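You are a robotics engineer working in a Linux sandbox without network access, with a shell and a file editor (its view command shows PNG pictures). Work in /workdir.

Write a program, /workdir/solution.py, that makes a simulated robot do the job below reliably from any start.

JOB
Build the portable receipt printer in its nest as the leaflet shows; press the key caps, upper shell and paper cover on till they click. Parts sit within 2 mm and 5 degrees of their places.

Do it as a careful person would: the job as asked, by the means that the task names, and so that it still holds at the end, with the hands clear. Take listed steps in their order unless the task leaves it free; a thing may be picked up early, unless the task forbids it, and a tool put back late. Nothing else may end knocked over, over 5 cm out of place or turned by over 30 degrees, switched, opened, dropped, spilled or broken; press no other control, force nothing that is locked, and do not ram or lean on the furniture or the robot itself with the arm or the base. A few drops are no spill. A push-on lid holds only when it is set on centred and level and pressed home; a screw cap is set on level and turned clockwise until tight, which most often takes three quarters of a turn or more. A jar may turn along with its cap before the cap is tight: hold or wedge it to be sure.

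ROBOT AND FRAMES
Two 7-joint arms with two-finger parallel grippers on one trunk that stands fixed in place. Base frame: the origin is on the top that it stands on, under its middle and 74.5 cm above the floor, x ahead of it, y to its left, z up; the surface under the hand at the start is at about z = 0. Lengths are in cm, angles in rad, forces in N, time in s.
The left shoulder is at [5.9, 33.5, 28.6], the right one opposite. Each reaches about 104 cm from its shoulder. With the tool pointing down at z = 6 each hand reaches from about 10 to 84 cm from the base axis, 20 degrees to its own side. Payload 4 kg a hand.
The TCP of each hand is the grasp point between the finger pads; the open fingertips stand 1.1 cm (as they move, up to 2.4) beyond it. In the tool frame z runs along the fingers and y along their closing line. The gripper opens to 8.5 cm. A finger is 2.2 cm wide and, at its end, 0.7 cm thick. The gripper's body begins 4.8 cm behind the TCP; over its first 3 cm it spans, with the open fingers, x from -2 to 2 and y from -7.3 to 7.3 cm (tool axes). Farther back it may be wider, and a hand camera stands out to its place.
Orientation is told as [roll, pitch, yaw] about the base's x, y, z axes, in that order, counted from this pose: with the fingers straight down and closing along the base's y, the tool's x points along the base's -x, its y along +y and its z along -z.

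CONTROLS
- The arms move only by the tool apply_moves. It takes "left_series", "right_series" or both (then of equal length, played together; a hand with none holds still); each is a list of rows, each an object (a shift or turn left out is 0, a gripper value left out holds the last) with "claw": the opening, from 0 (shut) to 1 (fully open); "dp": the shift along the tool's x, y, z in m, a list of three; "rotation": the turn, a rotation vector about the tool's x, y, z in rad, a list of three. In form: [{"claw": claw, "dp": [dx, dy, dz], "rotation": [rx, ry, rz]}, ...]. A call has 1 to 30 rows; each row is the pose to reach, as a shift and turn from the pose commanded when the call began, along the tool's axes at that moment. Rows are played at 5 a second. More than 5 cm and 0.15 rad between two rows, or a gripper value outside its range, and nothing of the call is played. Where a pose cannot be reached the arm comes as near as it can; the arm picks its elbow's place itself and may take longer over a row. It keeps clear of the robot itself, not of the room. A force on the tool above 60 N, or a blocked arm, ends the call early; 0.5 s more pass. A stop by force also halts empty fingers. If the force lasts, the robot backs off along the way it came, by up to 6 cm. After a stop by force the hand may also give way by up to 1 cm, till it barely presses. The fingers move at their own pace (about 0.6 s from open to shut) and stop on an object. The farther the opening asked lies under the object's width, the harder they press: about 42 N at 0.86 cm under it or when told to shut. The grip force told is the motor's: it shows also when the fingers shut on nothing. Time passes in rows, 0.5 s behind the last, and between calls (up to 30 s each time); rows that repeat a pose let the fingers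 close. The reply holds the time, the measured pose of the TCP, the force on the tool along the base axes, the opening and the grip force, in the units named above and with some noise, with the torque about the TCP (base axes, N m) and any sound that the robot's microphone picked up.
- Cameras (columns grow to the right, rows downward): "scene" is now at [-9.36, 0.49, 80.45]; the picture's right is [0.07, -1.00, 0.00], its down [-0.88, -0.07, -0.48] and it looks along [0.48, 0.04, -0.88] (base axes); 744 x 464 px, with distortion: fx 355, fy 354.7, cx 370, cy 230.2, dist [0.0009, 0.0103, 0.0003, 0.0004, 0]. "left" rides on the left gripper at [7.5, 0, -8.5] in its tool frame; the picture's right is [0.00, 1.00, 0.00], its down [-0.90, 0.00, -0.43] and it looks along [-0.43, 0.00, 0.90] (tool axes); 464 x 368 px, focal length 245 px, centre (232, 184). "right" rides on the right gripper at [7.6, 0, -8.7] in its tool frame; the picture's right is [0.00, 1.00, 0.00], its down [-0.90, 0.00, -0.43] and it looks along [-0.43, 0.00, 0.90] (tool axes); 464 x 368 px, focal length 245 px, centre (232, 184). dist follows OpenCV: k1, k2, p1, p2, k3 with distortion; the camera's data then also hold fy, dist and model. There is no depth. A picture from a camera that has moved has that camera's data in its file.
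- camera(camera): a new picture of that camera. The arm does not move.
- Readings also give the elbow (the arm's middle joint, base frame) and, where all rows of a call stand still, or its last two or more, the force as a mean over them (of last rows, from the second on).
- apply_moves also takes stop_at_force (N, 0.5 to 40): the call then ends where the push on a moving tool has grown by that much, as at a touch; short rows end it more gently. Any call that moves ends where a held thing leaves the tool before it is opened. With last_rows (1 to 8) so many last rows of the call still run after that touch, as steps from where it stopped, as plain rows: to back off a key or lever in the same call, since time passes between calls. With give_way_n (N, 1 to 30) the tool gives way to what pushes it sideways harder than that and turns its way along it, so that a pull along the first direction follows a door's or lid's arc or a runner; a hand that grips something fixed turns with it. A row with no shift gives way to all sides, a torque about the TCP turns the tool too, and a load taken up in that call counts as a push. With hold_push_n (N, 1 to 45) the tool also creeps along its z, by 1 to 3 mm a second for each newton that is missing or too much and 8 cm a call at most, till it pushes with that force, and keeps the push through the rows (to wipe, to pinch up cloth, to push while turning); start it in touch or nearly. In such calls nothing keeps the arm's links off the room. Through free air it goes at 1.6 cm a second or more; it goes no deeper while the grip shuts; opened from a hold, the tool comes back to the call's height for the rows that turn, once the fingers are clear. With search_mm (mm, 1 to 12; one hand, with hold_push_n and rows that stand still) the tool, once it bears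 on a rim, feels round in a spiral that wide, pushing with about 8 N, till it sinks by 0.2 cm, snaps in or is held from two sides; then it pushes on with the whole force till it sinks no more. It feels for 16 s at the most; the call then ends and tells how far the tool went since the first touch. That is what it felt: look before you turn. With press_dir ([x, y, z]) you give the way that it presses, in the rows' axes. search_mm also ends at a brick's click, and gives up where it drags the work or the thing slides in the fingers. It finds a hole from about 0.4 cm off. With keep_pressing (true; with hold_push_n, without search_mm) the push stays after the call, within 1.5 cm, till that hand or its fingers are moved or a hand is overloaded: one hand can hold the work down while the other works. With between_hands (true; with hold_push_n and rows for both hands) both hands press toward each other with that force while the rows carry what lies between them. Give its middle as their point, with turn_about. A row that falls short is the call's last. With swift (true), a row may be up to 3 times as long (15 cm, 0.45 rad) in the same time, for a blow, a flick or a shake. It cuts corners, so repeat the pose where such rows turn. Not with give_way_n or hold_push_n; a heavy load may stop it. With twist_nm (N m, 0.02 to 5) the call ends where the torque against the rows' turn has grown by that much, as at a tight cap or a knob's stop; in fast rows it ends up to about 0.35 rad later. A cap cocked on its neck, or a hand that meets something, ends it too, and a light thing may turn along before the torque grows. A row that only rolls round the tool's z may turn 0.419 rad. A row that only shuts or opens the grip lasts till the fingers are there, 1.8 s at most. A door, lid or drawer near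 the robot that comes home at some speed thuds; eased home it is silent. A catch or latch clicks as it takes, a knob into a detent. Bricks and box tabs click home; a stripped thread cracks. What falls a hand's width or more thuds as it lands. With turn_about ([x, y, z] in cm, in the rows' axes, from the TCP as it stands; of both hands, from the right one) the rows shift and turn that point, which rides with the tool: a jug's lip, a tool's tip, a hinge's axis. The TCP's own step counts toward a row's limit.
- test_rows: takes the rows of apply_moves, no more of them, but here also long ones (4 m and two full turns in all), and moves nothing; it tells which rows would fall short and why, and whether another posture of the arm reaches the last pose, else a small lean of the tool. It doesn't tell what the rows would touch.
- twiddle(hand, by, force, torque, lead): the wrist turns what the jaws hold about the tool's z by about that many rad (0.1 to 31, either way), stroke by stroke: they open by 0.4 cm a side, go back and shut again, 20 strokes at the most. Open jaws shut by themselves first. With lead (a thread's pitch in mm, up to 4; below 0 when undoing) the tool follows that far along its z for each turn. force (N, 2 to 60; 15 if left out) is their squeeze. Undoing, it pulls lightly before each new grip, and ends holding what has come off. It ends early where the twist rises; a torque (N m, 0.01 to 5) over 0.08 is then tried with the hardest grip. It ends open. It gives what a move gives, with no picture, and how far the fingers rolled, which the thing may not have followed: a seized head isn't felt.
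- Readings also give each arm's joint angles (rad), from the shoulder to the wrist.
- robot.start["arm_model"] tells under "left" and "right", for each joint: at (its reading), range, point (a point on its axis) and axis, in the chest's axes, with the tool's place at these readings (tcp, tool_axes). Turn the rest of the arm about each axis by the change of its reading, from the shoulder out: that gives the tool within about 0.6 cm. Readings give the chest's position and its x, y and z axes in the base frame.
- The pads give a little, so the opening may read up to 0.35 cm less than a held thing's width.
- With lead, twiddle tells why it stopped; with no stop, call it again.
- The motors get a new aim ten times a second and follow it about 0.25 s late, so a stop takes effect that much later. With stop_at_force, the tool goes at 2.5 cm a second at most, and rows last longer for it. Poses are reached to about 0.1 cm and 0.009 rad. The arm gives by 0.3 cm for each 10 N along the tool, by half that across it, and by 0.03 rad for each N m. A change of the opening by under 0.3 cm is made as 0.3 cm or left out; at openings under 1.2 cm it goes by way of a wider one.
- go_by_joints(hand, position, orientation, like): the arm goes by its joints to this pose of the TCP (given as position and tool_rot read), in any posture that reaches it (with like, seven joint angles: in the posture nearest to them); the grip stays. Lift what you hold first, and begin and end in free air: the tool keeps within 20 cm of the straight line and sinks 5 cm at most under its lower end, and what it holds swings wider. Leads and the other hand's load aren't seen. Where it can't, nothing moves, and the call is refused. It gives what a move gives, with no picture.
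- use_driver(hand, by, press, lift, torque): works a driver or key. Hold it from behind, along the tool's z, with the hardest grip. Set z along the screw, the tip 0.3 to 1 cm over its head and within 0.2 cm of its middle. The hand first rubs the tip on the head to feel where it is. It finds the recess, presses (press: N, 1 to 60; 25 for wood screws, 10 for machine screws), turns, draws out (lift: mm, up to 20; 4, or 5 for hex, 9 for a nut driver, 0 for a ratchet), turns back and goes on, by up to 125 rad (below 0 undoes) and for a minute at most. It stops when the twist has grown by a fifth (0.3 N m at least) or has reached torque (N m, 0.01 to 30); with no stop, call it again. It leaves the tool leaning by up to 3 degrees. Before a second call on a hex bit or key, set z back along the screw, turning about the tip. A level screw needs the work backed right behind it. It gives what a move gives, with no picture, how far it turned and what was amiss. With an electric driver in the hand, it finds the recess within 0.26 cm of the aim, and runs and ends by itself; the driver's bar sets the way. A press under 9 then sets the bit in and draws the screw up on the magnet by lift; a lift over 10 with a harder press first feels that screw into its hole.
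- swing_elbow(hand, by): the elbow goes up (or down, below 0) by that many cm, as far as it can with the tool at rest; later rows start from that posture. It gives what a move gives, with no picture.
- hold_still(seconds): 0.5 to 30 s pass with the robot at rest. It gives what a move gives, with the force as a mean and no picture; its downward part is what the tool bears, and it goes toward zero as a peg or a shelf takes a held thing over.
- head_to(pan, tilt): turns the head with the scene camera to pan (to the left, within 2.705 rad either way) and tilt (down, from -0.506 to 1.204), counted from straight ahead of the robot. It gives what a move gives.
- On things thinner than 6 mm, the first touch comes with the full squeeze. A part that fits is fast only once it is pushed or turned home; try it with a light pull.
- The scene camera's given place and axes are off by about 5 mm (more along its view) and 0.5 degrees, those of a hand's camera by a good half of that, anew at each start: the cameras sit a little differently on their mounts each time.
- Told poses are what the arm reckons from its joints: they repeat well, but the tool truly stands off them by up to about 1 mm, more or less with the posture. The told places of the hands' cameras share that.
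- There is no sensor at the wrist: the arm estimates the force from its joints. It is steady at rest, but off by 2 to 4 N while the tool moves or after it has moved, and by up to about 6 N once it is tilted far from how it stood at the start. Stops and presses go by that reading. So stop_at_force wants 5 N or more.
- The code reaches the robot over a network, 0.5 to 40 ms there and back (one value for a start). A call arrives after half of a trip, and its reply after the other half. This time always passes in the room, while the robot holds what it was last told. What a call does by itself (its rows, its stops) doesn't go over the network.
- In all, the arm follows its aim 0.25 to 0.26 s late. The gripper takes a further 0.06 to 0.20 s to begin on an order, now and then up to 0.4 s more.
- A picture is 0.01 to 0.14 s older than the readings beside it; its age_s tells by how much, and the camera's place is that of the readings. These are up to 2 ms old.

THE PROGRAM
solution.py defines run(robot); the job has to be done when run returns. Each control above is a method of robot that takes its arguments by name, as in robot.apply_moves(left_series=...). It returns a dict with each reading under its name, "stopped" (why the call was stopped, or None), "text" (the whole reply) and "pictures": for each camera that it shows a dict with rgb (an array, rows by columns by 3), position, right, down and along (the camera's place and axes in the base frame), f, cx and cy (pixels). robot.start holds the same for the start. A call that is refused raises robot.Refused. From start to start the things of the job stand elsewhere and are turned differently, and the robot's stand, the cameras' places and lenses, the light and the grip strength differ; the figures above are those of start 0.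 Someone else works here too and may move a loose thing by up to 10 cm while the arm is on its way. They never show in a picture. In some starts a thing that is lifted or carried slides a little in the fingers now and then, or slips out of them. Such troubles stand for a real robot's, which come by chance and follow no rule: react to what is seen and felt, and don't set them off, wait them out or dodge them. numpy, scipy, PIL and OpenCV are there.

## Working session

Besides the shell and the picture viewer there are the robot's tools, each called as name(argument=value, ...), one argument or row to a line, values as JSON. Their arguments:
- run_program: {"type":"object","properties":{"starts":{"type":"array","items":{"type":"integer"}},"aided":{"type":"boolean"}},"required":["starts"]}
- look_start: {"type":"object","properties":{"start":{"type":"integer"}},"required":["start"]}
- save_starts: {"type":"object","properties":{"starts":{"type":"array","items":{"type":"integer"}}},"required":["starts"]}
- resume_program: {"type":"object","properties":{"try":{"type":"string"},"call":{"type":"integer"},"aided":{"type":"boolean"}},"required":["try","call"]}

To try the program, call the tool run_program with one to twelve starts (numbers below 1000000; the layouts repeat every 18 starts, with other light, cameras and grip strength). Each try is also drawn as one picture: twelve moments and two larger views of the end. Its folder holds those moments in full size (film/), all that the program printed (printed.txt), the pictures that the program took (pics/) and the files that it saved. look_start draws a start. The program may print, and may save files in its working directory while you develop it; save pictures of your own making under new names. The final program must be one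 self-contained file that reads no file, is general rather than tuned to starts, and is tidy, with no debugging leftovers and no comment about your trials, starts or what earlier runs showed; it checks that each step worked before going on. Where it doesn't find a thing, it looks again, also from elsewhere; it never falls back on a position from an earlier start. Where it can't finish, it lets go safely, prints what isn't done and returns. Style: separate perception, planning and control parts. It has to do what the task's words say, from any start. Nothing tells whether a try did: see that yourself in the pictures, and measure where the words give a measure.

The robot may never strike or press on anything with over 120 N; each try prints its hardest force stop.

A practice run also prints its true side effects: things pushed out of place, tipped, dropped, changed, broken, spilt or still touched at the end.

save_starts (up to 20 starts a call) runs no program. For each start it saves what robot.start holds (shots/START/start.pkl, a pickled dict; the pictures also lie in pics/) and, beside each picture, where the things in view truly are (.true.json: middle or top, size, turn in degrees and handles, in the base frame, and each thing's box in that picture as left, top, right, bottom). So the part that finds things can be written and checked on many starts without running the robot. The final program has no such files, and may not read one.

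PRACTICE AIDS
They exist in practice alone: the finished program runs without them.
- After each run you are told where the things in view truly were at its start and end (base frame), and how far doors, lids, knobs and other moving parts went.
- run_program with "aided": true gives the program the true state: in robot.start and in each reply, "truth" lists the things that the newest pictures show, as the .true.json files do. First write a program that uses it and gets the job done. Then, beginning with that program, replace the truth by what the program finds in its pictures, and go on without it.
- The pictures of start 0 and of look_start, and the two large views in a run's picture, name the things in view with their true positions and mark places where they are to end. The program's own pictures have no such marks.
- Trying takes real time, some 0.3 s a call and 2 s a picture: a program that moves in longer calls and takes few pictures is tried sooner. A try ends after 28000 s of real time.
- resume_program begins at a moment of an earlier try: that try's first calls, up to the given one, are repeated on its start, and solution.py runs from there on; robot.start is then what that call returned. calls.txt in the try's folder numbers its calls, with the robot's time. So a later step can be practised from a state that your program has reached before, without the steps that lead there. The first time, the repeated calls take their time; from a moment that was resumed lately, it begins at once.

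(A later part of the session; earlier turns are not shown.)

View /workdir/runs/033_start221/film.png

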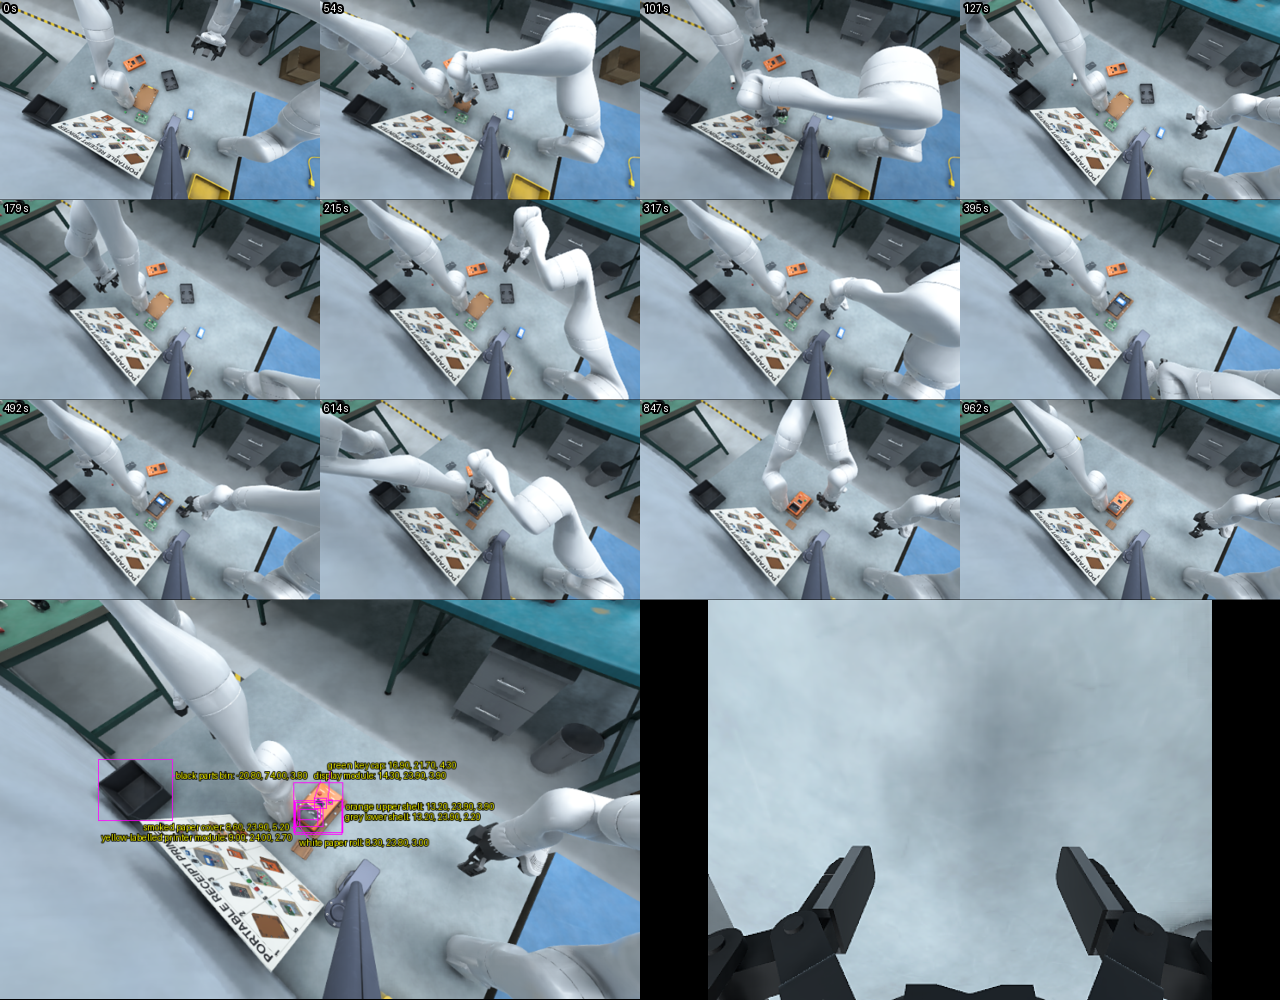

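```bash
cd /workdir && cp -r src /tmp/src_033 && sed -n 1,330p src/f_job.py
```

```text
# ======================================================================== the job

GOOD_FIT, CLEAR_FIT = 0.42, 0.5
LANDMARKS = ("nest", "upper shell", "lower shell", "board", "printer module", "battery")
# How far a thing may be from where it is expected: along and about the three axes.
IN_NEST = np.array([0.15, 0.15, 0.02, 0.002, 0.002, 0.012])
IN_SEAT = np.array([0.2, 0.2, 0.1, 0.01, 0.01, 0.03])
IN_HAND = np.array([0.25, 0.06, 0.15, 0.004, 0.04, 0.012])


class Lookout:
    """Keeps the places of the things up to date, and goes looking for those that are missing."""

    def __init__(self, robot, planner, mover):
        self.robot, self.planner, self.mover = robot, planner, mover
        self.things, self.bench = planner.things, planner.bench
        self.seated = []
        self.sure = set()           # the things that a hand camera has seen where they are thought to be
        self.fallen = set()         # the parts that may not be standing level
        self.leads = {}             # other places where the head camera may have seen a thing
        self.overview = None

    @property
    def loose(self):
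        return [name for name in STEPS if name in self.things and name not in self.seated]

    def around(self, point, reach, *skipped):
        """The things near a point, as (shape, pose) pairs."""
        return [(SHAPES[name], pose) for name, pose in self.things.items() if name not in (*skipped, "board rest")
                and np.linalg.norm(pose[:2, 3] - point[:2]) < reach + SHAPES[name].radius]

    def beside(self, name):
        return self.around(self.things[name][:3, 3], SHAPES[name].radius + 4, name)

    # ---- with the head camera

    def read_overview(self, picture):
        """Takes the things that have no place yet from a picture of the whole bench."""
        view = View(picture)
        view.hide_spheres(TRUNK)
        for arm in self.mover.arms.values():
            view.hide_spheres(np.concatenate([arm.spheres, arm.limb.column]))
        view.balance(np.array([25.0, 0, 0]), 45)
        for name in SEARCH_ORDER:
            if name not in self.things and (name == "nest" or "nest" in self.things):
                finds = [find for find in sightings(view, name, self.things) if name not in STEPS or self.may_lie(name, find[1])]
                self.leads[name] = [pose[:3, 3] for _, pose in finds[:4]]
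                if finds and finds[0][0] > (0.2 if name in STEPS else 0.25):
                    self.things[name] = finds[0][1]
            if name in TALL and name in self.things:
                view.hidden |= view.outlines([(SHAPES[name], self.things[name])])
            if name == TALL[-1] and "leaflet" in self.things:
                view.hidden |= view.outlines([(BACKGROUND, levelled(self.things["leaflet"], 0))])
        self.bench.add(view)
        self.mover.fence()
        self.overview = view

    def look_round(self, pan):
        self.robot.head_to(pan=float(pan), tilt=1.15)
        self.read_overview(self.robot.camera(camera="scene")["pictures"]["scene"])

    def survey(self):
        """Finds the nest and the room, measures how the hand cameras sit, and has a close look at each part."""
        self.read_overview(self.robot.start["pictures"]["scene"])
        for arm in self.mover.arms.values():
            arm.raise_elbow()
        for pan in (0.0, 0.9, -0.9):
            if "nest" not in self.things:
                self.look_round(pan)
        if "nest" not in self.things:
            raise Trouble("the nest is nowhere to be seen")
        self.bench.supports += list(placed(self.things["nest"], [(-30, 20, 0), (30, 20, 0)]))
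        for arm in self.mover.arms.values():
            self.calibrate(arm)
        if not any("nest" in self.sure or self.inspect_nest() for _ in range(4)):
            raise Trouble("the nest can't be made out")
        for name in sorted(STEPS, key=lambda name: name not in self.things):
            if name not in self.sure:
                self.find(name)

    # ---- with the hand cameras

    def views_round(self, arm, point, height, dearest):
        """Pictures of a point from three sides, if the hand can take them all at a cost below the given one."""
        windings = (1.4, PI, 2 * PI - 1.4)[::1 if arm.polar[3] < PI else -1]
        choices = [self.planner.viewpoints(arm.side, point, height + rise, winding) for winding, rise in zip(windings, (0, 7.5, 0))]
        if not all(tools and tools[0][0] < dearest for tools in choices):
            return []
        return [arm.look() for tools in choices if any(self.mover.visit(arm, tool) for _, tool in tools[:3])]

    def calibrate(self, arm):
        """Finds how the hand's camera sits, from three views of a large thing."""
        for name in (name for name in LANDMARKS if name in self.things):
            views = self.views_round(arm, self.things[name][:3, 3], 9.5, 4)
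            if len(views) < 3:
                continue
            twist, found = calibrate(views, SHAPES[name], self.things[name], 0.3 if name == "nest" else PI, self.beside(name))
            if found.quality > 0.55:
                arm.mount = twisted(arm.mount, twist)
                self.settle(name, found.pose)
                if name == "nest" and facing(views, found.pose) is not found.pose:
                    self.things["nest"] = facing(views, found.pose)
                    self.things["leaflet"] = leaflet_pose(self.overview, self.things["nest"])
                    self.mover.fence()
                self.refresh(views[1])
                return

    def inspect_nest(self):
        shape, guess = SHAPES["nest"], self.things["nest"]
        view = self.view_of(guess[:3, 3])
        found = view and best_fit(view, shape, matches(view, shape, guess, 2.5, 0.2), self.beside("nest"))
        if found and found.quality > CLEAR_FIT:
            self.settle("nest", levelled(found.pose, 0.0))
        return "nest" in self.sure

    def settle(self, name, pose):
        """Notes where a hand camera has seen a thing. The first such thing shows how far the head camera is off."""
        if not self.sure and name in self.things:
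            error = (pose - self.things[name])[:3, 3] * [1, 1, 0]
            self.things.update({other: shifted(place, error) for other, place in self.things.items()})
            self.overview.camera = shifted(self.overview.camera, error)
        self.things[name] = pose
        self.sure.add(name)
        self.bench.supports.append(pose[:3, 3])
        if name == "board" and pose[2, 3] > 1 and "board rest" not in self.things:
            self.things["board rest"] = raised(pose, -pose[2, 3])

    def may_lie(self, name, pose):
        """Whether there is room for a thing at a pose. The leaflet's pictures and its lower edge can look like parts."""
        x, y, _ = placed(inverse(levelled(self.things["leaflet"], 0)), pose[:3, 3])
        return (y < (14 if abs(x) > 22 else -1.5)
                and all(thing_gap(name, pose, other, self.things[other]) > -0.35 for other in self.sure - {name} if other in self.things))

    def spot(self, view, name, point, reach=12.0):
        """Looks in a picture for a loose thing near a point, and notes its pose. Tells how well it fits, else 0."""
        shape, others = SHAPES[name], self.around(point, reach + 4, name, *set(STEPS) - self.sure)
        fits = [best_fit(view, shape, search(view, shape, point, reach, others), others)]
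        if name in self.things:
            fits.append(best_fit(view, shape, [(1.0, self.things[name])], others))
        fits = [found for found in fits if found.count > 9]
        if name in self.sure and name in self.things:
            again = fit(view, shape, self.things[name], others)
            fits += [again] * int(again.count > 6 and offset(shape, self.things[name], again.pose)[0] < 0.4)
        fits = [found for found in fits
                if found.quality > CLEAR_FIT and view.share(shape, found.pose) > 0.45 and self.may_lie(name, found.pose)]
        best = max(fits, key=lambda found: found.quality, default=Fit(None, 0.0, 0))
        if fits:
            self.settle(name, best.pose)
        return best.quality

    def refresh(self, view, skip=None):
        """Checks the loose things that should be in full view, and follows those that have been moved."""
        self.bench.add(view)
        for name in (*self.loose, "cradle"):
            shape, pose = SHAPES[name], self.things.get(name)
            if name in (skip, *self.fallen) or pose is None or view.share(shape, pose) < 0.9 or view.depth(pose[:3, 3]) > 30:
                continue
            if name not in self.sure or fit(view, shape, pose, self.beside(name)).quality < GOOD_FIT:
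                if not self.spot(view, name, pose[:3, 3], 12.0 if name in self.sure else 4.0):
                    self.sure.discard(name)

    def has_moved(self, view, name):
        shape, pose = SHAPES[name], self.things[name]
        found = fit(view, shape, pose, self.beside(name))
        return found.quality < 0.3 or np.abs(placed(found.pose, shape.corners) - placed(pose, shape.corners)).max() > 0.25

    def view_of(self, point):
        """A picture of a point of the bench from the hand that gets there best. One that is there already turns."""
        choices = []
        for arm in self.mover.arms.values():
            distance, winding = np.linalg.norm(arm.tool[:2, 3] - point[:2]), arm.polar[3]
            winding += np.copysign(2.0, PI - winding) * (distance < 7)
            choices += [(cost + 0.04 * distance, arm, tool) for cost, tool in self.planner.viewpoints(arm.side, point, 15, winding)[:3]]
        for _, arm, tool in sorted(choices, key=first):
            if self.mover.visit(arm, tool):
                return arm.look()

    def haunts(self, name):
        """Points at which to look for a part: where it was, where the head camera may see it, and then everywhere."""
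        last = self.things.get(name, self.things["nest"])[:3, 3]
        if name in self.things:
            yield from (last, last)
            del self.things[name]
        for pan in (None, np.arctan2(last[1], last[0] + 16)):
            if pan is not None:
                self.mover.withdraw(last)
                self.look_round(pan)
            yield from (point for point in self.leads.pop(name, []) if np.linalg.norm(point - last) > 4)
            self.things.pop(name, None)
        yield from self.planner.sweep(last)

    def lose(self, name):
        """Notes that a part has fallen or been knocked, near where it was."""
        self.sure.discard(name)
        self.fallen.add(name)

    def examine(self, name, point, reach):
        """Finds from three sides how a part lies that may have toppled, or come to rest on other things."""
        shape, views = SHAPES[name], []
        top = self.planner.top_near(point, reach + shape.radius, name)
        arms = sorted(self.mover.arms.values(), key=lambda arm: np.linalg.norm(arm.tool[:2, 3] - point[:2]))
        for dearest, arm in product((4, np.inf), arms):
            views += self.views_round(arm, point, max(top + 6, 9.5), dearest) if len(views) < 2 else []
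        found = len(views) > 1 and any_pose(views, shape, point, reach, top, self.around(point, reach + 4, name))
        if not found or found.quality < GOOD_FIT:
            return False
        level = levelled(found.pose, min(shape.rests, key=lambda rest: abs(rest - found.pose[2, 3])))
        if np.abs(placed(level, shape.corners) - placed(found.pose, shape.corners))[:, 2].max() < 0.3:
            self.fallen.discard(name)
        self.things[name] = found.pose if name in self.fallen else level
        self.sure.add(name)
        return True

    def retrieve(self, view, name, point, quality, dropped_here):
        """Makes sure of a fallen part, which the picture shows standing level with the given quality."""
        shape = SHAPES[name]
        if quality and (quality > 0.65 and len(shape.lies) == 1 or not self.examine(name, self.things[name][:3, 3], 1.0)):
            self.fallen.discard(name)
        if quality or dropped_here and self.in_bay(view, name):
            return True
        finds = search(view, shape, point, 14.0, self.around(point, 18, name))[:1]
        leads = [(pose[:3, 3], 1.5) for score, pose in finds if score > (0.08 if dropped_here else 0.2)] + [(point, 2.5)] * dropped_here
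        return any(self.examine(name, lead, reach + 0.2 * shape.radius) for lead, reach in leads)

    def find(self, name):
        """Looks for a loose part till a hand camera has seen it clearly."""
        self.sure.discard(name)
        for count, point in enumerate(self.haunts(name)):
            view = self.view_of(point)
            if view:
                found = self.spot(view, name, point, 14.0)
                self.refresh(view, name)
                if self.retrieve(view, name, point, found, count == 0) if name in self.fallen else found:
                    return True
        return False

    # ---- at the nest

    def in_hand(self, arm):
        """The arm's load as it is known, or as a picture shows it where it has clearly slid in the fingers."""
        name, pose, grip = arm.load
        shape, expected = SHAPES[name], arm.tool @ pose
        if shape.radius < 4 or shape.clear:     # such a part shows too few edges between the fingers
            return arm.load
        view, others, tips = arm.look(), self.around(expected[:3, 3], 12), arm.tool @ pose_at(z=fingertip(grip.width))
        for doubt, least in ((1.0, 0.55), (2.5, 0.6)):
            found = fit(view, shape, expected, others, doubt * IN_HAND, tips)
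            if found.quality > least and found.count > 40:
                shift, angle = offset(shape, expected, found.pose)
                return Load(name, inverse(arm.tool) @ found.pose, grip) if shift > 0.25 or angle > 0.04 else arm.load
        return arm.load

    def align(self, view, *bodies):
        """Measures the nest together with all that is in it. The bodies, (shape, pose) pairs, may hide some of that."""
        nest, group = self.things["nest"], ["nest", *self.seated]
        riders = [(SHAPES[name], self.things[name]) for name in self.seated]
        found = fit(view, SHAPES["nest"], nest, [*bodies, *self.around(nest[:3, 3], 14, *group)], IN_NEST, riders=riders)
        if found.quality > GOOD_FIT:
            change = levelled(found.pose, nest[2, 3]) @ inverse(nest)
            self.things.update({name: change @ self.things[name] for name in group})

    def measure_host(self, view, host):
        self.align(view)
        found = fit(view, SHAPES[host], self.things[host], self.beside(host), 0.4 * IN_NEST)
        if found.quality > GOOD_FIT and found.count > 50:
            self.things[host] = levelled(found.pose, self.things[host][2, 3])

    def in_bay(self, view, name):
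        """Whether a part lies sunk in its bay, where it shows no edges but only its bright top."""
        shape, seat = SHAPES[name], SHAPES[name].seat
        if seat.lead < shape.top or seat.host not in self.seated:
            return False
        home = self.planner.seat_of(name)
        top = view.project(placed(home, [(x * shape.half[0], 0, shape.top) for x in (-0.6, 0, 0.6)]))
        if np.linalg.norm((home - self.things[name])[:2, 3]) > 4 or sample(view.balanced, top).min() < 0.7:
            return False
        self.things[name] = home
        return True

    def in_seat(self, view, name, turn):
        """Whether a part that has been let go is in its seat; None where the picture doesn't tell."""
        shape, seat = SHAPES[name], SHAPES[name].seat
        self.align(view, (shape, self.things.pop(name)))
        self.things[name] = wanted = self.things[seat.host] @ seat.pose @ turn
        if seat.lead > shape.top:
            return self.in_bay(view, name) or None
        found = fit(view, shape, wanted, self.beside(name), IN_SEAT)
        if found.quality < 0.58 * found.count / (found.count + 4) or found.count < 8:
            return False if found.quality < 0.5 and found.count > 60 else None
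        shift, angle = offset(shape, wanted, found.pose)
        fits = shift < 0.3 and angle < 0.08
        self.things[name] = levelled(found.pose, wanted[2, 3]) if fits else found.pose
        return fits

    def confirm(self, arm, name, turn):
        """Checks a part that was felt to go home. It is believed to be there unless it is seen to be elsewhere."""
        view, point = arm.look(), self.things[name][:3, 3]
        verdict = self.in_seat(view, name, turn)
        if verdict is None:
            view = self.view_of(point) or view
            verdict = self.in_seat(view, name, turn)
        if verdict is None:
            verdict = not self.spot(view, name, point, 14.0) or np.linalg.norm(self.things[name][:3, 3] - point) < 0.3
        return verdict


class Job:
    """Mounts the parts one by one."""

    def __init__(self, robot):
        self.things = {}
        self.planner = Planner(robot.start, self.things)
        self.mover = Mover(robot, self.planner)
        self.lookout = Lookout(robot, self.planner, self.mover)
        self.arms, self.seated = self.mover.arms, self.lookout.seated
        self.busy_side = None
        self.previewed = None, None

    # ---- choosing what to do

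    def plans(self, name, due):
        """The plans for a part, the best first. One that is due goes to its seat; after a fall rather by way of the bench."""
        def cost(plan):
            arm = self.arms[plan.side]
            return plan.cost + 0.2 * abs(arm.limb.polar(plan.pick)[3] - arm.polar[3]) + (plan.side != self.busy_side)

        seatings = self.planner.seatings(name) if due else []
        plans = [plan._replace(cost=plan.cost + 30 * (name in self.lookout.fallen))
```

```bash
cd /workdir && sed -n 331,620p src/f_job.py
```

```text
                 for plan in self.planner.direct(name, self.things[name], seatings)]
        if min(map(cost, plans), default=np.inf) > 8 and (seatings or not due):
            plans += [plan._replace(cost=plan.cost + 4) for plan in self.planner.staged(name, seatings)]
        best = {}
        for plan in sorted(plans, key=cost):
            best.setdefault((plan.side, plan.pick.tobytes()), plan)
        return list(best.values())[:8]

    def next_part(self, name):
        """The part to take in hand now: the one that is due, or one that is in its way."""
        for other in self.lookout.loose:
            if other != name and thing_gap(name, self.planner.seat_of(name), other, self.things[other]) < 0.3:
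                return other
        if not self.plans(name, True):
            for gap, other in self.planner.neighbours(name, self.lookout.loose):
                if gap < 4 and self.plans(other, False):
                    return other
        return name

    # ---- taking a part

    def prepared(self, plan):
        """Whether a part's host has been measured by the hand that is to seat it, held much as it will be then."""
        side, put = self.previewed
        return not plan.final or (side == plan.side and np.linalg.norm(twist_between(put, plan.goal @ plan.hold)[3:]) < 0.8)

    def prepare(self, name, plan):
        arm, put = self.arms[plan.side], plan.goal @ plan.hold
        if not self.prepared(plan) and self.mover.visit(arm, arm.above(raised(put, 3.0)), later=[arm.above(plan.pick)]):
            self.lookout.measure_host(arm.look(), SHAPES[name].seat.host)
            self.previewed = plan.side, put
        return self.prepared(plan)

    def approach(self, name, due):
        """Brings the fingers close over the part and makes sure how it lies. Gives the plan for it."""
        seen_from, unseen, self.previewed = None, 0, (None, None)
        for _ in range(6):
            plans = self.plans(name, due)
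            for plan in plans:
                arm = self.arms[plan.side]
                twist = twist_between(arm.tool, arm.above(plan.pick))
                if (seen_from is arm and np.linalg.norm(twist[:3]) < 2.0 and np.linalg.norm(twist[3:]) < 0.25
                        and plan.cost < plans[0].cost + 2 and self.prepared(plan)):
                    return plan
            for plan in plans:
                arm = self.arms[plan.side]
                hover, later = arm.above(plan.pick), [arm.above(plan.goal @ plan.hold)]
                opening = self.planner.widest(plan.side, hover, plan.opening)
                if self.prepare(name, plan) and self.mover.visit(arm, hover, opening, [(plan.pick, plan.opening)], later):
                    break
                self.planner.failures.append(plan.pick)
            else:
                if name in self.lookout.fallen or not plans:
                    self.drag_clear(name)
                raise Trouble(f"no hand can get at the {name}")
            self.busy_side = arm.side
            if name in self.lookout.fallen or unseen > 1:       # such a part has been measured from elsewhere
                return plan
            view = arm.look()
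            seen_from = arm if self.lookout.spot(view, name, self.things[name][:3, 3]) else None
            self.lookout.refresh(view, name)
            unseen += not seen_from
            if not seen_from and not self.lookout.find(name):
                break
        raise Trouble(f"the {name} is not where it was seen")

    def take(self, name, plan):
        arm, top = self.arms[plan.side], placed(self.things[name], SHAPES[name].corners)[:, 2].max()
        clearance = top + 0.8 - ground_gap(plan.pick, plan.opening)
        arm.go((arm.above(plan.pick), 2), (raised(plan.pick, max(clearance, 2.5)), 1.2, plan.opening))
        self.planner.failures.append(plan.pick)
        if name not in self.lookout.fallen and self.lookout.has_moved(arm.look(), name):
            raise Trouble(f"the {name} has moved")
        if not arm.go((plan.pick, 0.5), stop_at_force=8):
            self.lookout.lose(name)
            raise Trouble(f"the fingers met something beside the {name}")
        arm.set_opening(plan.grip.width - 0.9)
        if not -0.45 < arm.opening - plan.grip.width < 0.25:
            arm.set_opening(plan.opening)
            self.lookout.lose(name)
            raise Trouble(f"the fingers did not close on the {name} as they should")
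        self.planner.failures.pop()
        self.lookout.fallen.discard(name)
        off = twist_between(plan.pick, arm.tool) * [1, 0, 1, 0, 1, 0]
        arm.load = Load(name, inverse(twisted(plan.hold, off)), plan.grip)
        del self.things[name]
        arm.rise()
        self.check_load(arm)

    def drag_clear(self, name):
        """Drags a part that no hand can grip away from the printer's side."""
        for _, side, tool, shift in self.planner.drags(name):
            arm = self.arms[side]
            if self.mover.visit(arm, arm.above(tool), 0.0, [(tool, None), (shifted(tool, shift), None)]):
                arm.go((raised(tool, 0.8), 1.5))
                arm.go((raised(tool, fingertip(0) + 0.2 - tool[2, 3]), 0.25), stop_at_force=6)
                arm.go((shifted(arm.aim, shift), 0.4), hold_push_n=6)
                arm.rise()
                self.things[name] = shifted(self.things[name], shift)
                return self.lookout.lose(name)

    def check_load(self, arm):
        if arm.opening < arm.load.grip.width - 0.55 or "left the" in (arm.readings["stopped"] or ""):
            name = arm.load.name
            self.things[name], arm.load = levelled(arm.tool @ arm.load.pose, 0.0), None
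            self.lookout.lose(name)
            raise Trouble(f"the {name} slipped out of the fingers")

    def carry(self, arm, hover, put):
        """Takes the part in the hand to a pose from which it can go on to `put`. Tells whether it got there."""
        self.mover.make_room(arm, [hover, arm.above(put)])
        arrived = self.mover.travel(arm, hover, then=[(arm.above(put), None), (put, None)])
        self.check_load(arm)
        return arrived

    # ---- putting it down

    def let_go(self, arm, spare):
        name, pose, grip = arm.load
        self.things[name], arm.load = arm.tool @ pose, None
        hover = arm.above(arm.aim)
        arm.go((arm.aim, 1, max(grip.width + spare, 1.3)), (raised(arm.aim, 1.2), 0.7), (hover, 2.5), (hover, 1, FULL_OPENING))

    def set_down(self, arm):
        """Sets the part in the hand down on the bench; one that is due where it can be taken on to its seat."""
        name, pose, grip = arm.load
        held = [Plan(0.0, arm.side, grip, inverse(pose), arm.opening, arm.tool, None, False)]
        seatings = self.planner.seatings(name) if name == STEPS[len(self.seated)] else []
        plans = self.planner.via_bench(name, held, seatings) or self.planner.via_bench(name, held)
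        for plan in plans[:8]:
            put = plan.goal @ plan.hold
            if self.carry(arm, arm.above(put), put):
                arm.go((raised(put, 2.0), 1.5), (raised(put, 1.2), 0.4))
                if not arm.go((raised(put, -0.8), 0.25), stop_at_force=6):
                    self.let_go(arm, 1.0)
                    self.things[name] = levelled(plan.goal, 0.0)
                    if plan.goal[2, 2] < 0.995 or plan.goal[2, 3] > 0.3:
                        self.lookout.lose(name)
                    return
                arm.rise()
        raise Trouble(f"there is no way to set the {name} down")

    def free_hands(self):
        """Lifts the hands clear, and sets down what they hold."""
        for arm in self.arms.values():
            try:
                arm.rise()
                if arm.load:
                    self.check_load(arm)
                    self.set_down(arm)
            except Trouble:
                pass

    # ---- seating it

    def line_up(self, arm, turn):
        """Brings the part up to the nest and checks how it sits in the hand; gives the tool's pose that seats it."""
        name, pose, grip = arm.load
        goal = raised(self.planner.seat_of(name) @ turn, grip.release)
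        put = goal @ inverse(pose)
        if not any(self.carry(arm, porch, put) for porch in self.planner.porches(arm.side, arm.load, arm.tool, arm.above(put))):
            self.planner.failures.append(put)
            raise Trouble(f"there is no way to bring the {name} to its place")
        arm.load = self.lookout.in_hand(arm)
        return goal @ inverse(arm.load.pose)

    def lower_into(self, arm, put, search):
        """Lowers the part into its guides, feeling for them if it lands on a rim. Tells whether it went home."""
        seat, release, clicks = SHAPES[arm.load.name].seat, arm.load.grip.release, arm.clicks
        gate = seat.lead - release
        slack = 0.35 if seat.press or seat.clicks else max(0.28, 0.35 * gate)
        least = arm.floor - CRUISE + self.planner.top_near(put[:3, 3], 14 + SHAPES[arm.load.name].radius) + 0.8
        entry = raised(put, max(least - put[2, 3], gate + 0.8))

        def deep():
            return arm.tool[2, 3] - put[2, 3] < slack

        def home():
            return arm.clicks > clicks if seat.clicks else deep()

        arm.go((entry, 2.5), (entry, 1), (entry, 1), (raised(put, gate + 0.8), 1.5), (raised(put, gate + 0.4), 0.25))
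        self.check_load(arm)
        arm.go((raised(put, gate + 0.3), 0.2), (raised(put, 0 if release else -0.6), 0.2), stop_at_force=6)
        self.check_load(arm)
        if not home() and deep():
            arm.push(12)
        if not home():
            arm.push(16 if seat.clicks else 8, search_mm=search)
        self.check_load(arm)
        return home()

    def press_home(self, arm, name):
        """Presses on a part with shut fingers. Tells whether it clicked."""
        spot, clicks = placed(self.things[name], SHAPES[name].seat.press), arm.clicks
        tips = placed(arm.aim, [(x, 0, fingertip(0)) for x in (-1.1, 1.1)])
        tool = shifted(arm.aim, spot - [*tips.mean(0)[:2], tips[:, 2].min()])
        arm.go((arm.above(tool), 3, 0.0), (raised(tool, 1.0), 1.5))
        arm.go((raised(tool, -0.5), 0.25), stop_at_force=6)
        for force in (20, 30, 42):
            if arm.clicks == clicks:
                arm.push(force)
        arm.rise()
        arm.set_opening(FULL_OPENING)
        return arm.clicks > clicks

    def insert(self, name, plan):
        arm, seat = self.arms[plan.side], SHAPES[name].seat
        turn, clicks = pose_at(yaw=heading(plan.goal) - heading(self.planner.seat_of(name))), arm.clicks
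        for search in (3, 6):
            if self.lower_into(arm, self.line_up(arm, turn), search):
                break
            arm.rise()
        else:
            raise Trouble(f"the {name} does not go into its place")
        self.let_go(arm, 0.5)
        if seat.press and arm.clicks == clicks and not self.press_home(arm, name):
            self.lookout.lose(name)
            raise Trouble(f"the {name} does not click")
        if not self.lookout.confirm(arm, name, turn) and arm.clicks == clicks:
            self.lookout.lose(name)
            raise Trouble(f"the {name} did not stay in its place")
        self.seated.append(name)

    # ---- the whole

    def locate(self, name):
        if name not in self.lookout.sure and not self.lookout.find(name):
            raise Missing(f"the {name} is nowhere to be seen")

    def settled(self, name):
        """Counts a part as mounted that needs no press and has come to lie in its seat."""
        seat, home = SHAPES[name].seat, self.planner.seat_near(name)
        if home is not None and not seat.clicks and not seat.press:
            self.things[name] = levelled(self.things[name], home[2, 3])
            self.lookout.fallen.discard(name)
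            self.seated.append(name)
        return name in self.seated

    def mount(self, name):
        """Tries to get a part into its seat till it is there."""
        troubles = []
        self.planner.failures.clear()
        for _ in range(20):
            try:
                self.locate(name)
                if self.settled(name):
                    return
                part = self.next_part(name)
                self.locate(part)
                plan = self.approach(part, part == name)
                self.take(part, plan)
                if plan.final:
                    return self.insert(name, plan)
                self.set_down(self.arms[plan.side])
            except Trouble as trouble:
                troubles.append(trouble)
                self.free_hands()
                if sum(isinstance(t, Missing) for t in troubles) > 1 or any(arm.load for arm in self.arms.values()):
                    break
        raise troubles[-1] if troubles else Trouble(f"the {name} could not be brought to its place")

    def finish(self):
        """Lowers what is still in a hand onto whatever is below it, and takes the hands away."""
        try:
            for arm in self.arms.values():
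                if arm.load:
                    arm.go((raised(arm.aim, -arm.aim[2, 3]), 0.4), stop_at_force=6)
                    self.let_go(arm, 1.0)
            if "nest" in self.things:
                self.mover.withdraw(self.things["nest"][:3, 3])
        except Trouble as trouble:
            print(f"The hands are not clear: {trouble}.")

    def run(self):
        try:
            self.lookout.survey()
            for name in STEPS:
                self.mount(name)
        except Trouble as trouble:
            print(f"Stopped: {trouble}. Not mounted: {', '.join(STEPS[len(self.seated):])}.")
        self.finish()


def run(robot):
    Job(robot).run()
```

```bash
cd /workdir && cat src/e_control.py
```

```text
# ======================================================================== control

class Arm:
    """Moves one arm and takes pictures with its camera. `readings` is shared with the other arm."""

    def __init__(self, robot, side, limb, readings):
        self.robot, self.side, self.limb, self.readings = robot, side, limb, readings
        self.mount = inverse(self.tool) @ told_camera(robot.start["pictures"][side])
        self.aim = self.tool        # the pose that the arm was last told to take; rows count from there
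        self.load = None
        self.clicks = 0

    def reading(self, name):
        return np.array(self.readings[f"{self.side}_{name}"], float)

    @property
    def tool(self):
        roll, pitch, yaw = self.reading("tool_rot")
        return pose_at(*self.reading("position"), yaw, pitch, roll) @ FINGERS_DOWN

    @property
    def opening(self):
        return float(self.reading("opening"))

    @property
    def sense(self):
        return 1 if self.side == "left" else -1

    @property
    def polar(self):
        """The arm's polar pose, with the winding counted as its last joint has it."""
        polar = self.limb.polar(self.tool)
        by_joint = PI - self.sense * self.reading("joint angles")[6]
        polar[3] = by_joint + wrapped(polar[3] - by_joint)
        return polar

    @property
    def spheres(self):
        return self.limb.spheres(self.tool, hand_spheres(self.opening, self.load), self.reading("elbow"))

    @property
    def floor(self):
        """The least height at which the TCP travels."""
        corners = placed(self.load.pose, SHAPES[self.load.name].corners) if self.load else np.zeros((1, 3))
        return CRUISE + max(fingertip(0), -(corners @ self.tool[2, :3]).min())

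    def above(self, tool):
        return raised(tool, max(self.floor - tool[2, 3], 3.0))

    def swept(self, goals):
        """Spheres round all that the arm sweeps on the straight way through the polar poses."""
        polar = [self.polar, *goals]
        way = np.concatenate([np.linspace(a, b, 6) for a, b in zip(polar, polar[1:])])
        return self.limb.spheres(self.limb.tools(way), OPEN_HAND).reshape(-1, 4)

    def series(self, steps):
        """The rows for (pose, opening) steps, with turns that go on growing past half a turn."""
        rows, turn = [], np.zeros(3)
        for pose, opening in steps:
            twist = twist_between(self.aim, pose)
            turn = min((twist[3:] + 2 * PI * k * unit(twist[3:]) for k in (0, -1)), key=lambda t: np.linalg.norm(t - turn))
            if np.linalg.norm(turn) > 5.2:
                break
            rows.append({"dp": (twist[:3] / 100).tolist(), "rotation": turn.tolist()})
            if opening is not None:
                rows[-1]["claw"] = float(np.clip(opening / FULL_OPENING, 0, 1))
        return {f"{self.side}_series": rows}

    def order(self, control, goal=None, **arguments):
        """Calls one of the robot's controls, which may have a goal for the tool. Tells whether it ran to its end."""
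        try:
            reply = control(**arguments)
        except self.robot.Refused as refusal:
            raise Trouble(f"the {self.side} arm refused a move ({refusal})") from None
        self.readings.update(reply)
        self.clicks += "snap" in reply["text"].partition("heard")[2]
        done = not reply["stopped"] and "out of reach" not in reply["text"]
        miss = twist_between(self.tool, self.tool if goal is None else goal)
        self.aim = twisted(self.tool, 0.75 * miss * (done and np.linalg.norm(miss[:3]) < 0.3))
        return done

    def play(self, steps, **options):
        """Goes through (pose, opening) steps. Tells whether it got to the last one without a stop."""
        calls = [steps[k:k + 30] for k in range(0, len(steps), 30)]
        return all(self.order(self.robot.apply_moves, call[-1][0], **self.series(call), **options) for call in calls)

    def try_out(self, steps):
        """Whether the arm can go through the steps, and whether it can reach the last one at all."""
        try:
            text = self.robot.test_rows(**self.series(steps[::-1][::len(steps) // 30 + 1][::-1]))["text"]
        except self.robot.Refused:
            return True, True
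        return "every row is in reach" in text, "no clear posture" not in text

    def go(self, *legs, **options):
        """Goes straight along each leg: (pose, longest step) or (pose, longest step, opening)."""
        steps, pose = [], self.aim
        for goal, step, *opening in legs:
            twist = twist_between(pose, goal)
            count = int(max(np.linalg.norm(twist[:3]) / step, np.linalg.norm(twist[3:]) / 0.135)) + 1
            steps += [(twisted(pose, twist * (k + 1) / count), opening[0] if opening else None) for k in range(count)]
            pose = goal
        return self.play(steps, **options)

    def rise(self):
        """Goes straight up to the travelling height."""
        if self.tool[2, 3] < self.floor - 0.3:
            self.go((raised(self.aim, 1.2), 0.6), (self.above(self.aim), 2.5))

    def set_opening(self, opening):
        return self.play([(self.aim, opening)] * 2)

    def push(self, force, **options):
        """Presses straight down."""
        rows = self.series([(self.aim, None)] * (2 if options else 6))
        self.order(self.robot.apply_moves, **rows, hold_push_n=force, press_dir=(-self.aim[2, :3]).tolist(), **options)

    def raise_elbow(self):
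        try:
            self.order(self.robot.swing_elbow, hand=self.side, by=30)
        except Trouble:
            pass

    def take_posture(self, like):
        """Brings the joints near the given angles, with the tool staying where it is. Tells whether that worked."""
        try:
            return self.order(self.robot.go_by_joints, hand=self.side, position=self.reading("position").tolist(),
                              orientation=self.reading("tool_rot").tolist(), like=[float(angle) for angle in like])
        except Trouble:
            return False

    def unwind(self, limit):
        """Straightens an upper arm that is twisted beyond the limit, if need be in steps. Tells whether it was."""
        if abs(self.reading("joint angles")[2]) < limit:
            return False
        self.go((raised(self.tool, max(self.floor + 8 - self.tool[2, 3], 0)), 3))
        bearing, winding = self.polar[[0, 3]]
        if not self.take_posture([-self.sense * bearing, 0.4, 0.0, 1.6, 0.0, 1.3, self.sense * (PI - winding)]):
            self.go((raised(self.tool, max(25 - self.tool[2, 3], 0)), 3))
            for _ in range(6):
                swing, _, twist, *rest = self.reading("joint angles")
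                step = np.clip(twist, -0.5, 0.5)
                self.take_posture([swing - step, 0.0, twist - step, *rest])
        return True

    def look(self):
        view = View(self.robot.camera(camera=self.side)["pictures"][self.side], self.tool @ self.mount)
        view.hide_fingers(self.tool, self.opening)
        view.balance(self.tool[:3, 3], 20)
        return view


class Mover:
    """Takes the two arms about the room along the planner's ways."""

    def __init__(self, robot, planner):
        self.planner = planner
        readings = dict(robot.start)
        self.arms = {side: Arm(robot, side, planner.limbs[side], readings) for side in SIDES}

    def fence(self):
        for arm in self.arms.values():
            self.planner.fence(arm.side, arm.polar)

    def travel(self, arm, goal, opening=None, then=()):
        """Takes a clear way to the goal and the opening, if the arm can also go on through the steps that follow."""
        narrow = opening and min(arm.opening, opening)
        width, other_arm = narrow or arm.opening, self.arms[other_side(arm.side)].spheres
        tools = np.array([goal, *(tool for tool, _ in then)])
        if mutual_gaps(arm.limb.spheres(tools, hand_spheres(opening or width, arm.load)), other_arm).min() < 1.0:
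            return False
        for _ in range(2):
            ways = self.planner.ways(arm.side, arm.polar, arm.limb.polar(goal), width, arm.load, arm.floor, other_arm)
            for way in islice(ways, 0, 30, 5):
                steps = [(tool, narrow) for tool in way] + [(way[-1], opening)]
                playable, reachable = arm.try_out([*steps, *then])
                if playable:
                    return arm.play(steps)
                if not reachable:
                    break
            if not arm.unwind(1.25):
                break
        return False

    def make_room(self, arm, tools):
        """Parks the other arm, unless it is clear already of this one's work at and between the poses."""
        idle, busy = self.arms[other_side(arm.side)], arm.swept(map(arm.limb.polar, tools))
        if mutual_gaps(idle.spheres, busy) < 9 and not self.park(idle, busy, 2):
            for polar in self.planner.parking(idle.side, idle.polar, busy)[:1]:
                if mutual_gaps(arm.spheres, idle.swept([polar])) < 3:       # this arm has to let the other pass
                    self.park(arm, idle.swept([polar]))
            self.park(idle, busy)

    def park(self, arm, busy, tries=8):
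        return any(polar_distance(polar, arm.polar) < 3 or self.travel(arm, arm.limb.tools(polar)[0])
                   for polar in self.planner.parking(arm.side, arm.polar, busy)[:tries])

    def visit(self, arm, tool, opening=FULL_OPENING, then=(), later=()):
        """Takes an empty hand to a pose, with the other arm out of its way there and at the `later` poses."""
        self.make_room(arm, [tool, *later])
        return self.travel(arm, tool, opening, then) and (not arm.unwind(1.9) or self.travel(arm, tool, opening, then))

    def withdraw(self, point):
        """Takes both hands well away from a point of the bench."""
        for arm in self.arms.values():
            if np.linalg.norm(arm.tool[:2, 3] - point[:2]) < 30:
                self.park(arm, beads(point, point + [0, 0, 40], 14, 4))
```

```bash
cd /workdir && sed -n 1,270p src/d_plan.py
```

```text
# ======================================================================== planning

UPPER_ARM, FOREARM, WRIST_TO_TCP = 42.1, 31.5, 31.0
CRUISE = 6.6            # the fingers and what they hold travel at least this high
LEANS = (-0.7, 0.8)     # how far the hand can lean at the bench, with its camera down and up
DRAWN_IN = (21.5, 12.5)                 # the distance and height at which the hand gets through narrow places
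STANCES = ((32, 13), (25, 10.5), (40, 24))      # those of an idle hand
POLAR_SCALE = np.array([40.0, 1.0, 1.0, 12.0, 30.0, 30.0])      # how far the hand moves with each part of a polar pose

# How a part is taken: the tool's pose in the part's frame, the opening to come with, where the tool takes it
# and where it puts it. `goal` is the part's pose there; `final` tells whether that is its seat.
Plan = namedtuple("Plan", "cost side grip hold opening pick goal final")
# A part in the hand, with its pose in the tool frame.
Load = namedtuple("Load", "name pose grip")


def box_gap(boxes, pose, shape, place):
    """The least gap between boxes that stand at `pose` and a thing at `place`."""
    centres, halves = boxes
    relative = inverse(pose) @ place
    turn = relative[:3, :3] if shape.fold else np.eye(3)
    offsets = placed(relative, shape.centres)[None] - centres[:, None]
    own = np.abs(offsets) - halves[:, None] - (shape.halves @ np.abs(turn).T)[None]
    other = np.abs(offsets @ turn) - shape.halves[None] - (halves @ np.abs(turn))[:, None]
    return np.maximum(own.max(-1), other.max(-1)).min()


def thing_gap(name, pose, other, place):
    return box_gap((SHAPES[name].centres, SHAPES[name].halves), pose, SHAPES[other], place)


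def ground_gap(tool, opening):
    """How high the fingertips are above the bench, or the rest of the hand above a margin."""
    centres, halves = hand_boxes(opening)
    return (placed(tool, centres)[:, 2] - halves @ np.abs(tool[2, :3]) - 0.8 * (centres[:, 2] < -5)).min()


def attitude(hold):
    """How a part that is held this way can be set down: as nearly upright as the hand's camera and body allow."""
    lean = np.clip(np.arctan2(hold[2, 0], -hold[2, 2]), *LEANS)
    up = hold[:3, :3] @ [np.sin(lean), 0, -np.cos(lean)]
    return twisted(np.eye(4), np.r_[0, 0, 0, unit(np.cross(up, [0, 0, 1])) * np.arccos(np.clip(up[2], -1, 1))])


def sphere_gaps(spheres, shape, place):
    """For each set of spheres (rows of x, y, z, radius), the least gap to the box round a thing."""
    outside = np.abs(placed(inverse(place), spheres[..., :3]) - shape.middle) - shape.half
    return (np.linalg.norm(np.maximum(outside, 0), axis=-1) - spheres[..., 3]).min(-1)


def mutual_gaps(spheres, others):
    distances = cdist(spheres[..., :3].reshape(-1, 3), others[:, :3]) - others[:, 3]
    return (distances.min(1).reshape(spheres.shape[:-1]) - spheres[..., 3]).min(-1)


def beads(a, b, radius, count):
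    """Spheres along the line from a to b."""
    centres = np.moveaxis(np.linspace(np.asarray(a, float), np.asarray(b, float), count), 0, -2)
    return np.concatenate([centres, np.full(centres.shape[:-1] + (1,), radius)], -1)


TRUNK = np.concatenate([beads((-10, 0, 1), (0, 0, 2.5), 4.8, 3), beads((-9, 0, 8.5), (4.8, 0, 9.5), 3.0, 7),
                        beads((-1.5, 0, 12), (-15, 0, 62), 2.3, 20)])


def hand_spheres(opening, load=None):
    """Spheres round the hand, in the tool frame, and round its load."""
    w = opening / 2
    spheres = [(-1, 0, -11, 4.6), (0, 0, -17, 4.6), (0, 0, -24, 4.4), (7.4, 0, -10.5, 3.8)]
    for s in (-1, 1):
        spheres += [(0, s * (w + 0.5), 0.8, 1.6), (0, s * (w + 1.3), -2.4, 2.5), (0, s * (3.6 + 0.22 * w), -6.6, 3.1),
                    (6.3, s * 2.2, -15.4, 3.4)]
    if load:
        shape = SHAPES[load.name]
        radius = max(shape.half[2], 0.4 * shape.half[:2].max())
        for corner in CORNERS[::2]:
            spheres.append((*placed(load.pose, shape.middle + corner * np.maximum(shape.half - 0.7 * radius, 0)), radius))
    return np.array(spheres, float)


OPEN_HAND = hand_spheres(FULL_OPENING)


class Limb:
    """An arm's geometry with its elbow up.

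    A polar pose holds the wrist's bearing and distance from the arm's foot, the TCP's height, the tool's yaw
    from that bearing (its winding, which can't pass through 0 or a full turn), and its pitch and roll.
    """

    def __init__(self, start, side):
        points = np.array(start["arm_model"][side]["point"]) @ np.array(start["chest axes"]) + start["chest position"]
        self.shoulder = np.r_[points[0, :2], points[1, 2]]
        self.column = np.concatenate([beads(self.shoulder * [1, 1, 0], self.shoulder, 4.8, 9), [[*self.shoulder, 6.0]]])
        self.sector = (-2.9, 2.9)       # the bearings between which it can swing

    def polar(self, tool):
        x, y, _ = tool[:3, 3] - WRIST_TO_TCP * tool[:3, 2] - self.shoulder
        roll, pitch, yaw = Rotation.from_matrix((tool @ FINGERS_DOWN)[:3, :3]).as_euler("xyz")
        return np.array([np.arctan2(y, x), np.hypot(x, y), tool[2, 3], (yaw - np.arctan2(y, x)) % (2 * PI), pitch, roll])

    def tools(self, polar):
        bearing, distance, height, winding, pitch, roll = np.atleast_2d(polar).T
        tools = np.tile(np.eye(4), (len(bearing), 1, 1))
        tools[:, :3, :3] = Rotation.from_euler("xyz", np.c_[roll, pitch, bearing + winding]).as_matrix() @ FINGERS_DOWN[:3, :3]
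        wrist = self.shoulder[:2] + distance[:, None] * np.c_[np.cos(bearing), np.sin(bearing)]
        tools[:, :3, 3] = np.c_[wrist + WRIST_TO_TCP * tools[:, :2, 2], height]
        return tools

    def spans(self, tools):
        return tools[..., :3, 3] - WRIST_TO_TCP * tools[..., :3, 2] - self.shoulder

    def slack(self, tools):
        """How far the wrist is from the nearest and the farthest that it can be from the shoulder."""
        length = np.linalg.norm(self.spans(tools), axis=-1)
        return np.minimum(length - 24.6, 72.3 - length)

    def elbows(self, tools):
        span = self.spans(tools)
        length = np.linalg.norm(span, axis=-1, keepdims=True)
        along = np.minimum((UPPER_ARM ** 2 - FOREARM ** 2 + length ** 2) / (2 * length), UPPER_ARM)
        upward = unit([0, 0, 1] - unit(span) * unit(span)[..., 2:])
        return self.shoulder + unit(span) * along + upward * np.sqrt(UPPER_ARM ** 2 - along ** 2)

    def lean(self, tools):
        """How far the elbow is ahead of the shoulder. With the upper arm upright, the joints may wind up."""
        return ((self.elbows(tools) - self.shoulder)[..., :2] * unit(self.spans(tools)[..., :2])).sum(-1)

    def spheres(self, tools, hand, elbow=None):
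        """Spheres round the hand and the moving links, for each of the tool's poses."""
        span, elbow = self.spans(tools), self.elbows(tools) if elbow is None else elbow
        centres = np.einsum("...ij,kj->...ki", tools[..., :3, :3], hand[:, :3]) + tools[..., None, :3, 3]
        radii = np.broadcast_to(hand[:, 3:], centres.shape[:-1] + (1,))
        return np.concatenate([np.concatenate([centres, radii], -1), beads(self.shoulder + span, elbow, 5.0, 7),
                               beads(elbow, 0.85 * self.shoulder + 0.15 * np.asarray(elbow), 5.6, 7)], -2)

    def rows(self, corners):
        """Tool poses along the polar corners, each within a row's length of the one before."""
        dense = np.concatenate([np.linspace(a, b, 120) for a, b in zip(corners, corners[1:])])
        tools = self.tools(dense)
        shifts = np.linalg.norm(np.diff(tools[:, :3, 3], axis=0), axis=1)
        turns = Rotation.from_matrix(tools[:-1, :3, :3].transpose(0, 2, 1) @ tools[1:, :3, :3]).magnitude()
        way = np.r_[0, np.cumsum(np.maximum(shifts / 4.6, turns / 0.135) + 1e-9)]
        marks = np.linspace(0, way[-1], int(way[-1]) + 2)[1:]
        return self.tools(np.stack([np.interp(marks, way, column) for column in dense.T], 1))


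class Planner:
    """Chooses grips, places and ways that are clear of the things on the bench and of the robot."""

    def __init__(self, start, things):
        self.things = things
        self.limbs = {side: Limb(start, side) for side in SIDES}
        self.bench = BenchMap([limb.shoulder for limb in self.limbs.values()])
        self.dice = np.random.default_rng(0)
        self.failures = []      # poses of the tool at which something did not work

    # ---- clearance

    def room(self, skip=None):
        return self.bench.room([(SHAPES[name], pose) for name, pose in self.things.items() if name != skip])

    def toll(self, load):
        """A function of the tool's poses: the cost of having a load there. It is safest over the bare bench."""
        shape, room = SHAPES[load.name], self.room()

        def toll(tools):
            below = (tools @ load.pose @ [*shape.middle, 1]) * [1, 1, 0, 0]
            gaps = [room(below), sphere_gaps(below[:, None], SHAPES["nest"], self.things["nest"])]
            return [1, 3] @ np.maximum(1 - np.array(gaps) / (0.8 * shape.radius + 1), 0)
        return toll

    def top_near(self, point, reach, skip=None):
        """The height of the tallest of the low things within reach of a point."""
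        return max((placed(pose, SHAPES[name].corners)[:, 2].max() for name, pose in self.things.items()
                    if name not in (skip, *TALL) and sphere_gaps(np.array([[*point[:2], 1, reach]]), SHAPES[name], levelled(pose, 0)) < 0),
                   default=0.0)

    def room_gaps(self, spheres):
        gaps = np.full(spheres.shape[:-2], 50.0)
        for name in set(TALL) & set(self.things):
            gaps = np.minimum(gaps, sphere_gaps(spheres, SHAPES[name], self.things[name]))
        return np.minimum(gaps, self.wall_gaps(spheres))

    def wall_gaps(self, spheres):
        if "leaflet" not in self.things:
            return np.full(spheres.shape[:-2], 50.0)
        leaflet = self.things["leaflet"]
        return sphere_gaps(spheres, WALL, pose_at(*leaflet[:2, 3], yaw=heading(leaflet)))

    def body_gaps(self, side, spheres, other_arm=None):
        body = [TRUNK, self.limbs[other_side(side)].column] + ([] if other_arm is None else [other_arm])
        return np.minimum(mutual_gaps(spheres, np.concatenate(body)), mutual_gaps(spheres[..., :-14, :], self.limbs[side].column))

    def bench_gap(self, boxes, pose, skip, reach=16.0):
        """The least gap between boxes at `pose` and the things on the bench, but for the one to skip."""
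        gaps = [box_gap(boxes, pose, SHAPES[name], place) for name, place in self.things.items() if name != skip
                and np.linalg.norm((placed(place, SHAPES[name].middle) - pose[:3, 3])[:2]) < reach + SHAPES[name].radius]
        return min(gaps, default=10.0)

    def fence(self, side, now):
        """Finds how far an arm can swing from its polar pose till the wall or the leaflet bars its way."""
        limb, bearings, stances = self.limbs[side], np.linspace(-2.9, 2.9, 59), (DRAWN_IN, *STANCES, (38, 33), now[1:3])
        polar = [(bearing, *stance, winding, 0, 0) for bearing, stance, winding in product(bearings, stances, range(1, 6))]
        gaps = self.room_gaps(limb.spheres(limb.tools(polar), hand_spheres(5.0))).reshape(len(bearings), -1)
        barred = bearings[(gaps.max(1) < 2.0) & (np.abs(bearings - now[0]) > 0.25)]
        limb.sector = barred[barred < now[0]].max(initial=-2.9), barred[barred > now[0]].min(initial=2.9)

    def strain(self, side, tool, opening=FULL_OPENING):
        """What it costs an arm to work at this pose and above it; infinite where it can't."""
        limb = self.limbs[side]
        tools = np.array([tool, raised(tool, CRUISE)])
        slack = limb.slack(tools).min()
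        bearing, _, _, winding, _, _ = limb.polar(tool)
        if slack < 0 or not limb.sector[0] < bearing < limb.sector[1]:
            return np.inf
        spheres = limb.spheres(tools, hand_spheres(opening))
        body, wall = self.body_gaps(side, spheres).min(), self.wall_gaps(spheres).min()
        if body < 0 or wall < 0.5:
            return np.inf
        failures = sum(np.abs((tool - failure) * [3, 3, 3, 1]).max() < 0.7 for failure in self.failures)
        return (shortfall(slack, 3, 1.5) + shortfall(body, 4, 3) + shortfall(wall, 10, 2) + 4 * failures
                + shortfall(PI - abs(winding - PI), 0.45, 4) + 0.008 * np.linalg.norm(limb.spans(tool)))

    def widest(self, side, tool, opening):
        """The full opening, which leaves the camera the best view, if there is room for it at a pose; else the given one."""
        spheres = self.limbs[side].spheres(tool, OPEN_HAND)
        return FULL_OPENING if min(self.body_gaps(side, spheres), self.room_gaps(spheres)) > 2 else opening

    # ---- grips

    def holds(self, name, tilts, seating):
        """The part's grips, each with its cost and the tool's pose in the part's frame."""
        shape = SHAPES[name]
        for (rank, grip), flip, tilt in product(enumerate(shape.grips), (0, PI)[:1 + (shape.fold == 1)], tilts):
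            corner = 1.1 * abs(np.sin(tilt))
            clear_below = not seating and grip.width > 2 * shape.half[int(grip.direction > 0)] - 0.4
            height = max(grip.tip, corner + 0.1 - shape.rests[0]) if clear_below else grip.tip + corner
            tip = pose_at(grip.x, grip.y, height, grip.direction - PI / 2 + flip, tilt)
            cost = 0.5 * rank + 5 * abs(tilt) + (grip.risk if seating else 0.0)
            if np.isfinite(cost):
                yield cost, grip, tip @ FINGERS_DOWN @ pose_at(z=-fingertip(grip.width))

    def righting_holds(self, name):
        """Holds for a toppled part. The best lean one way, so that the part stands up when the hand leans the other."""
        shape, pose = SHAPES[name], self.things[name]
        middle = placed(pose, shape.middle)
        lines = pose[:3, :3].T if shape.fold else np.array([[0, 0, 1], unit(np.cross(pose[:3, 2], [0, 0, 1])), pose[:3, 2]])
        # A lean, the fingers' depth below the middle, and how far they stand to one side of it.
        styles = [(lean, 0.45, 1.1 * np.sign(lean)) for lean in LEANS] + list(product([0.0], (0.45, 0.0), (0.0, 0.7, -0.7)))
        for (line, half), flip, (lean, depth, aside) in product(zip(lines, shape.half), (0, PI), styles):
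            if abs(line[2]) < 0.6:
                yaw = np.arctan2(line[1], line[0]) - PI / 2 + flip
                corner = pose_at(*middle[:2], max(middle[2] - depth, 0.12), yaw, lean) @ FINGERS_DOWN
                hold = inverse(pose) @ corner @ pose_at(aside, 0, -fingertip(2 * half))
                cost = 5 * np.arccos(attitude(hold)[2, 2]) - 3 * depth + abs(aside)
                yield cost, Grip(0, 0, 0, 0, 2 * half, NO_ROOM, 0), hold

    def stands(self, name, pose, side, grip, hold, spares, least=0.2, widest=FULL_OPENING):
        """Where the tool can hold a part that lies at `pose`: (cost, the part's pose, opening), the cheapest first."""
        found = []
        for turn in SHAPES[name].turns:
            tool = pose @ turn @ hold
            strain = self.strain(side, tool, widest) if ground_gap(tool, grip.width) > 0.04 else np.inf
            if not np.isfinite(strain):
                continue
            shut_gap = self.bench_gap(hand_boxes(grip.width), tool, name) + 0.2
            for spare in spares if shut_gap > least else ():
```

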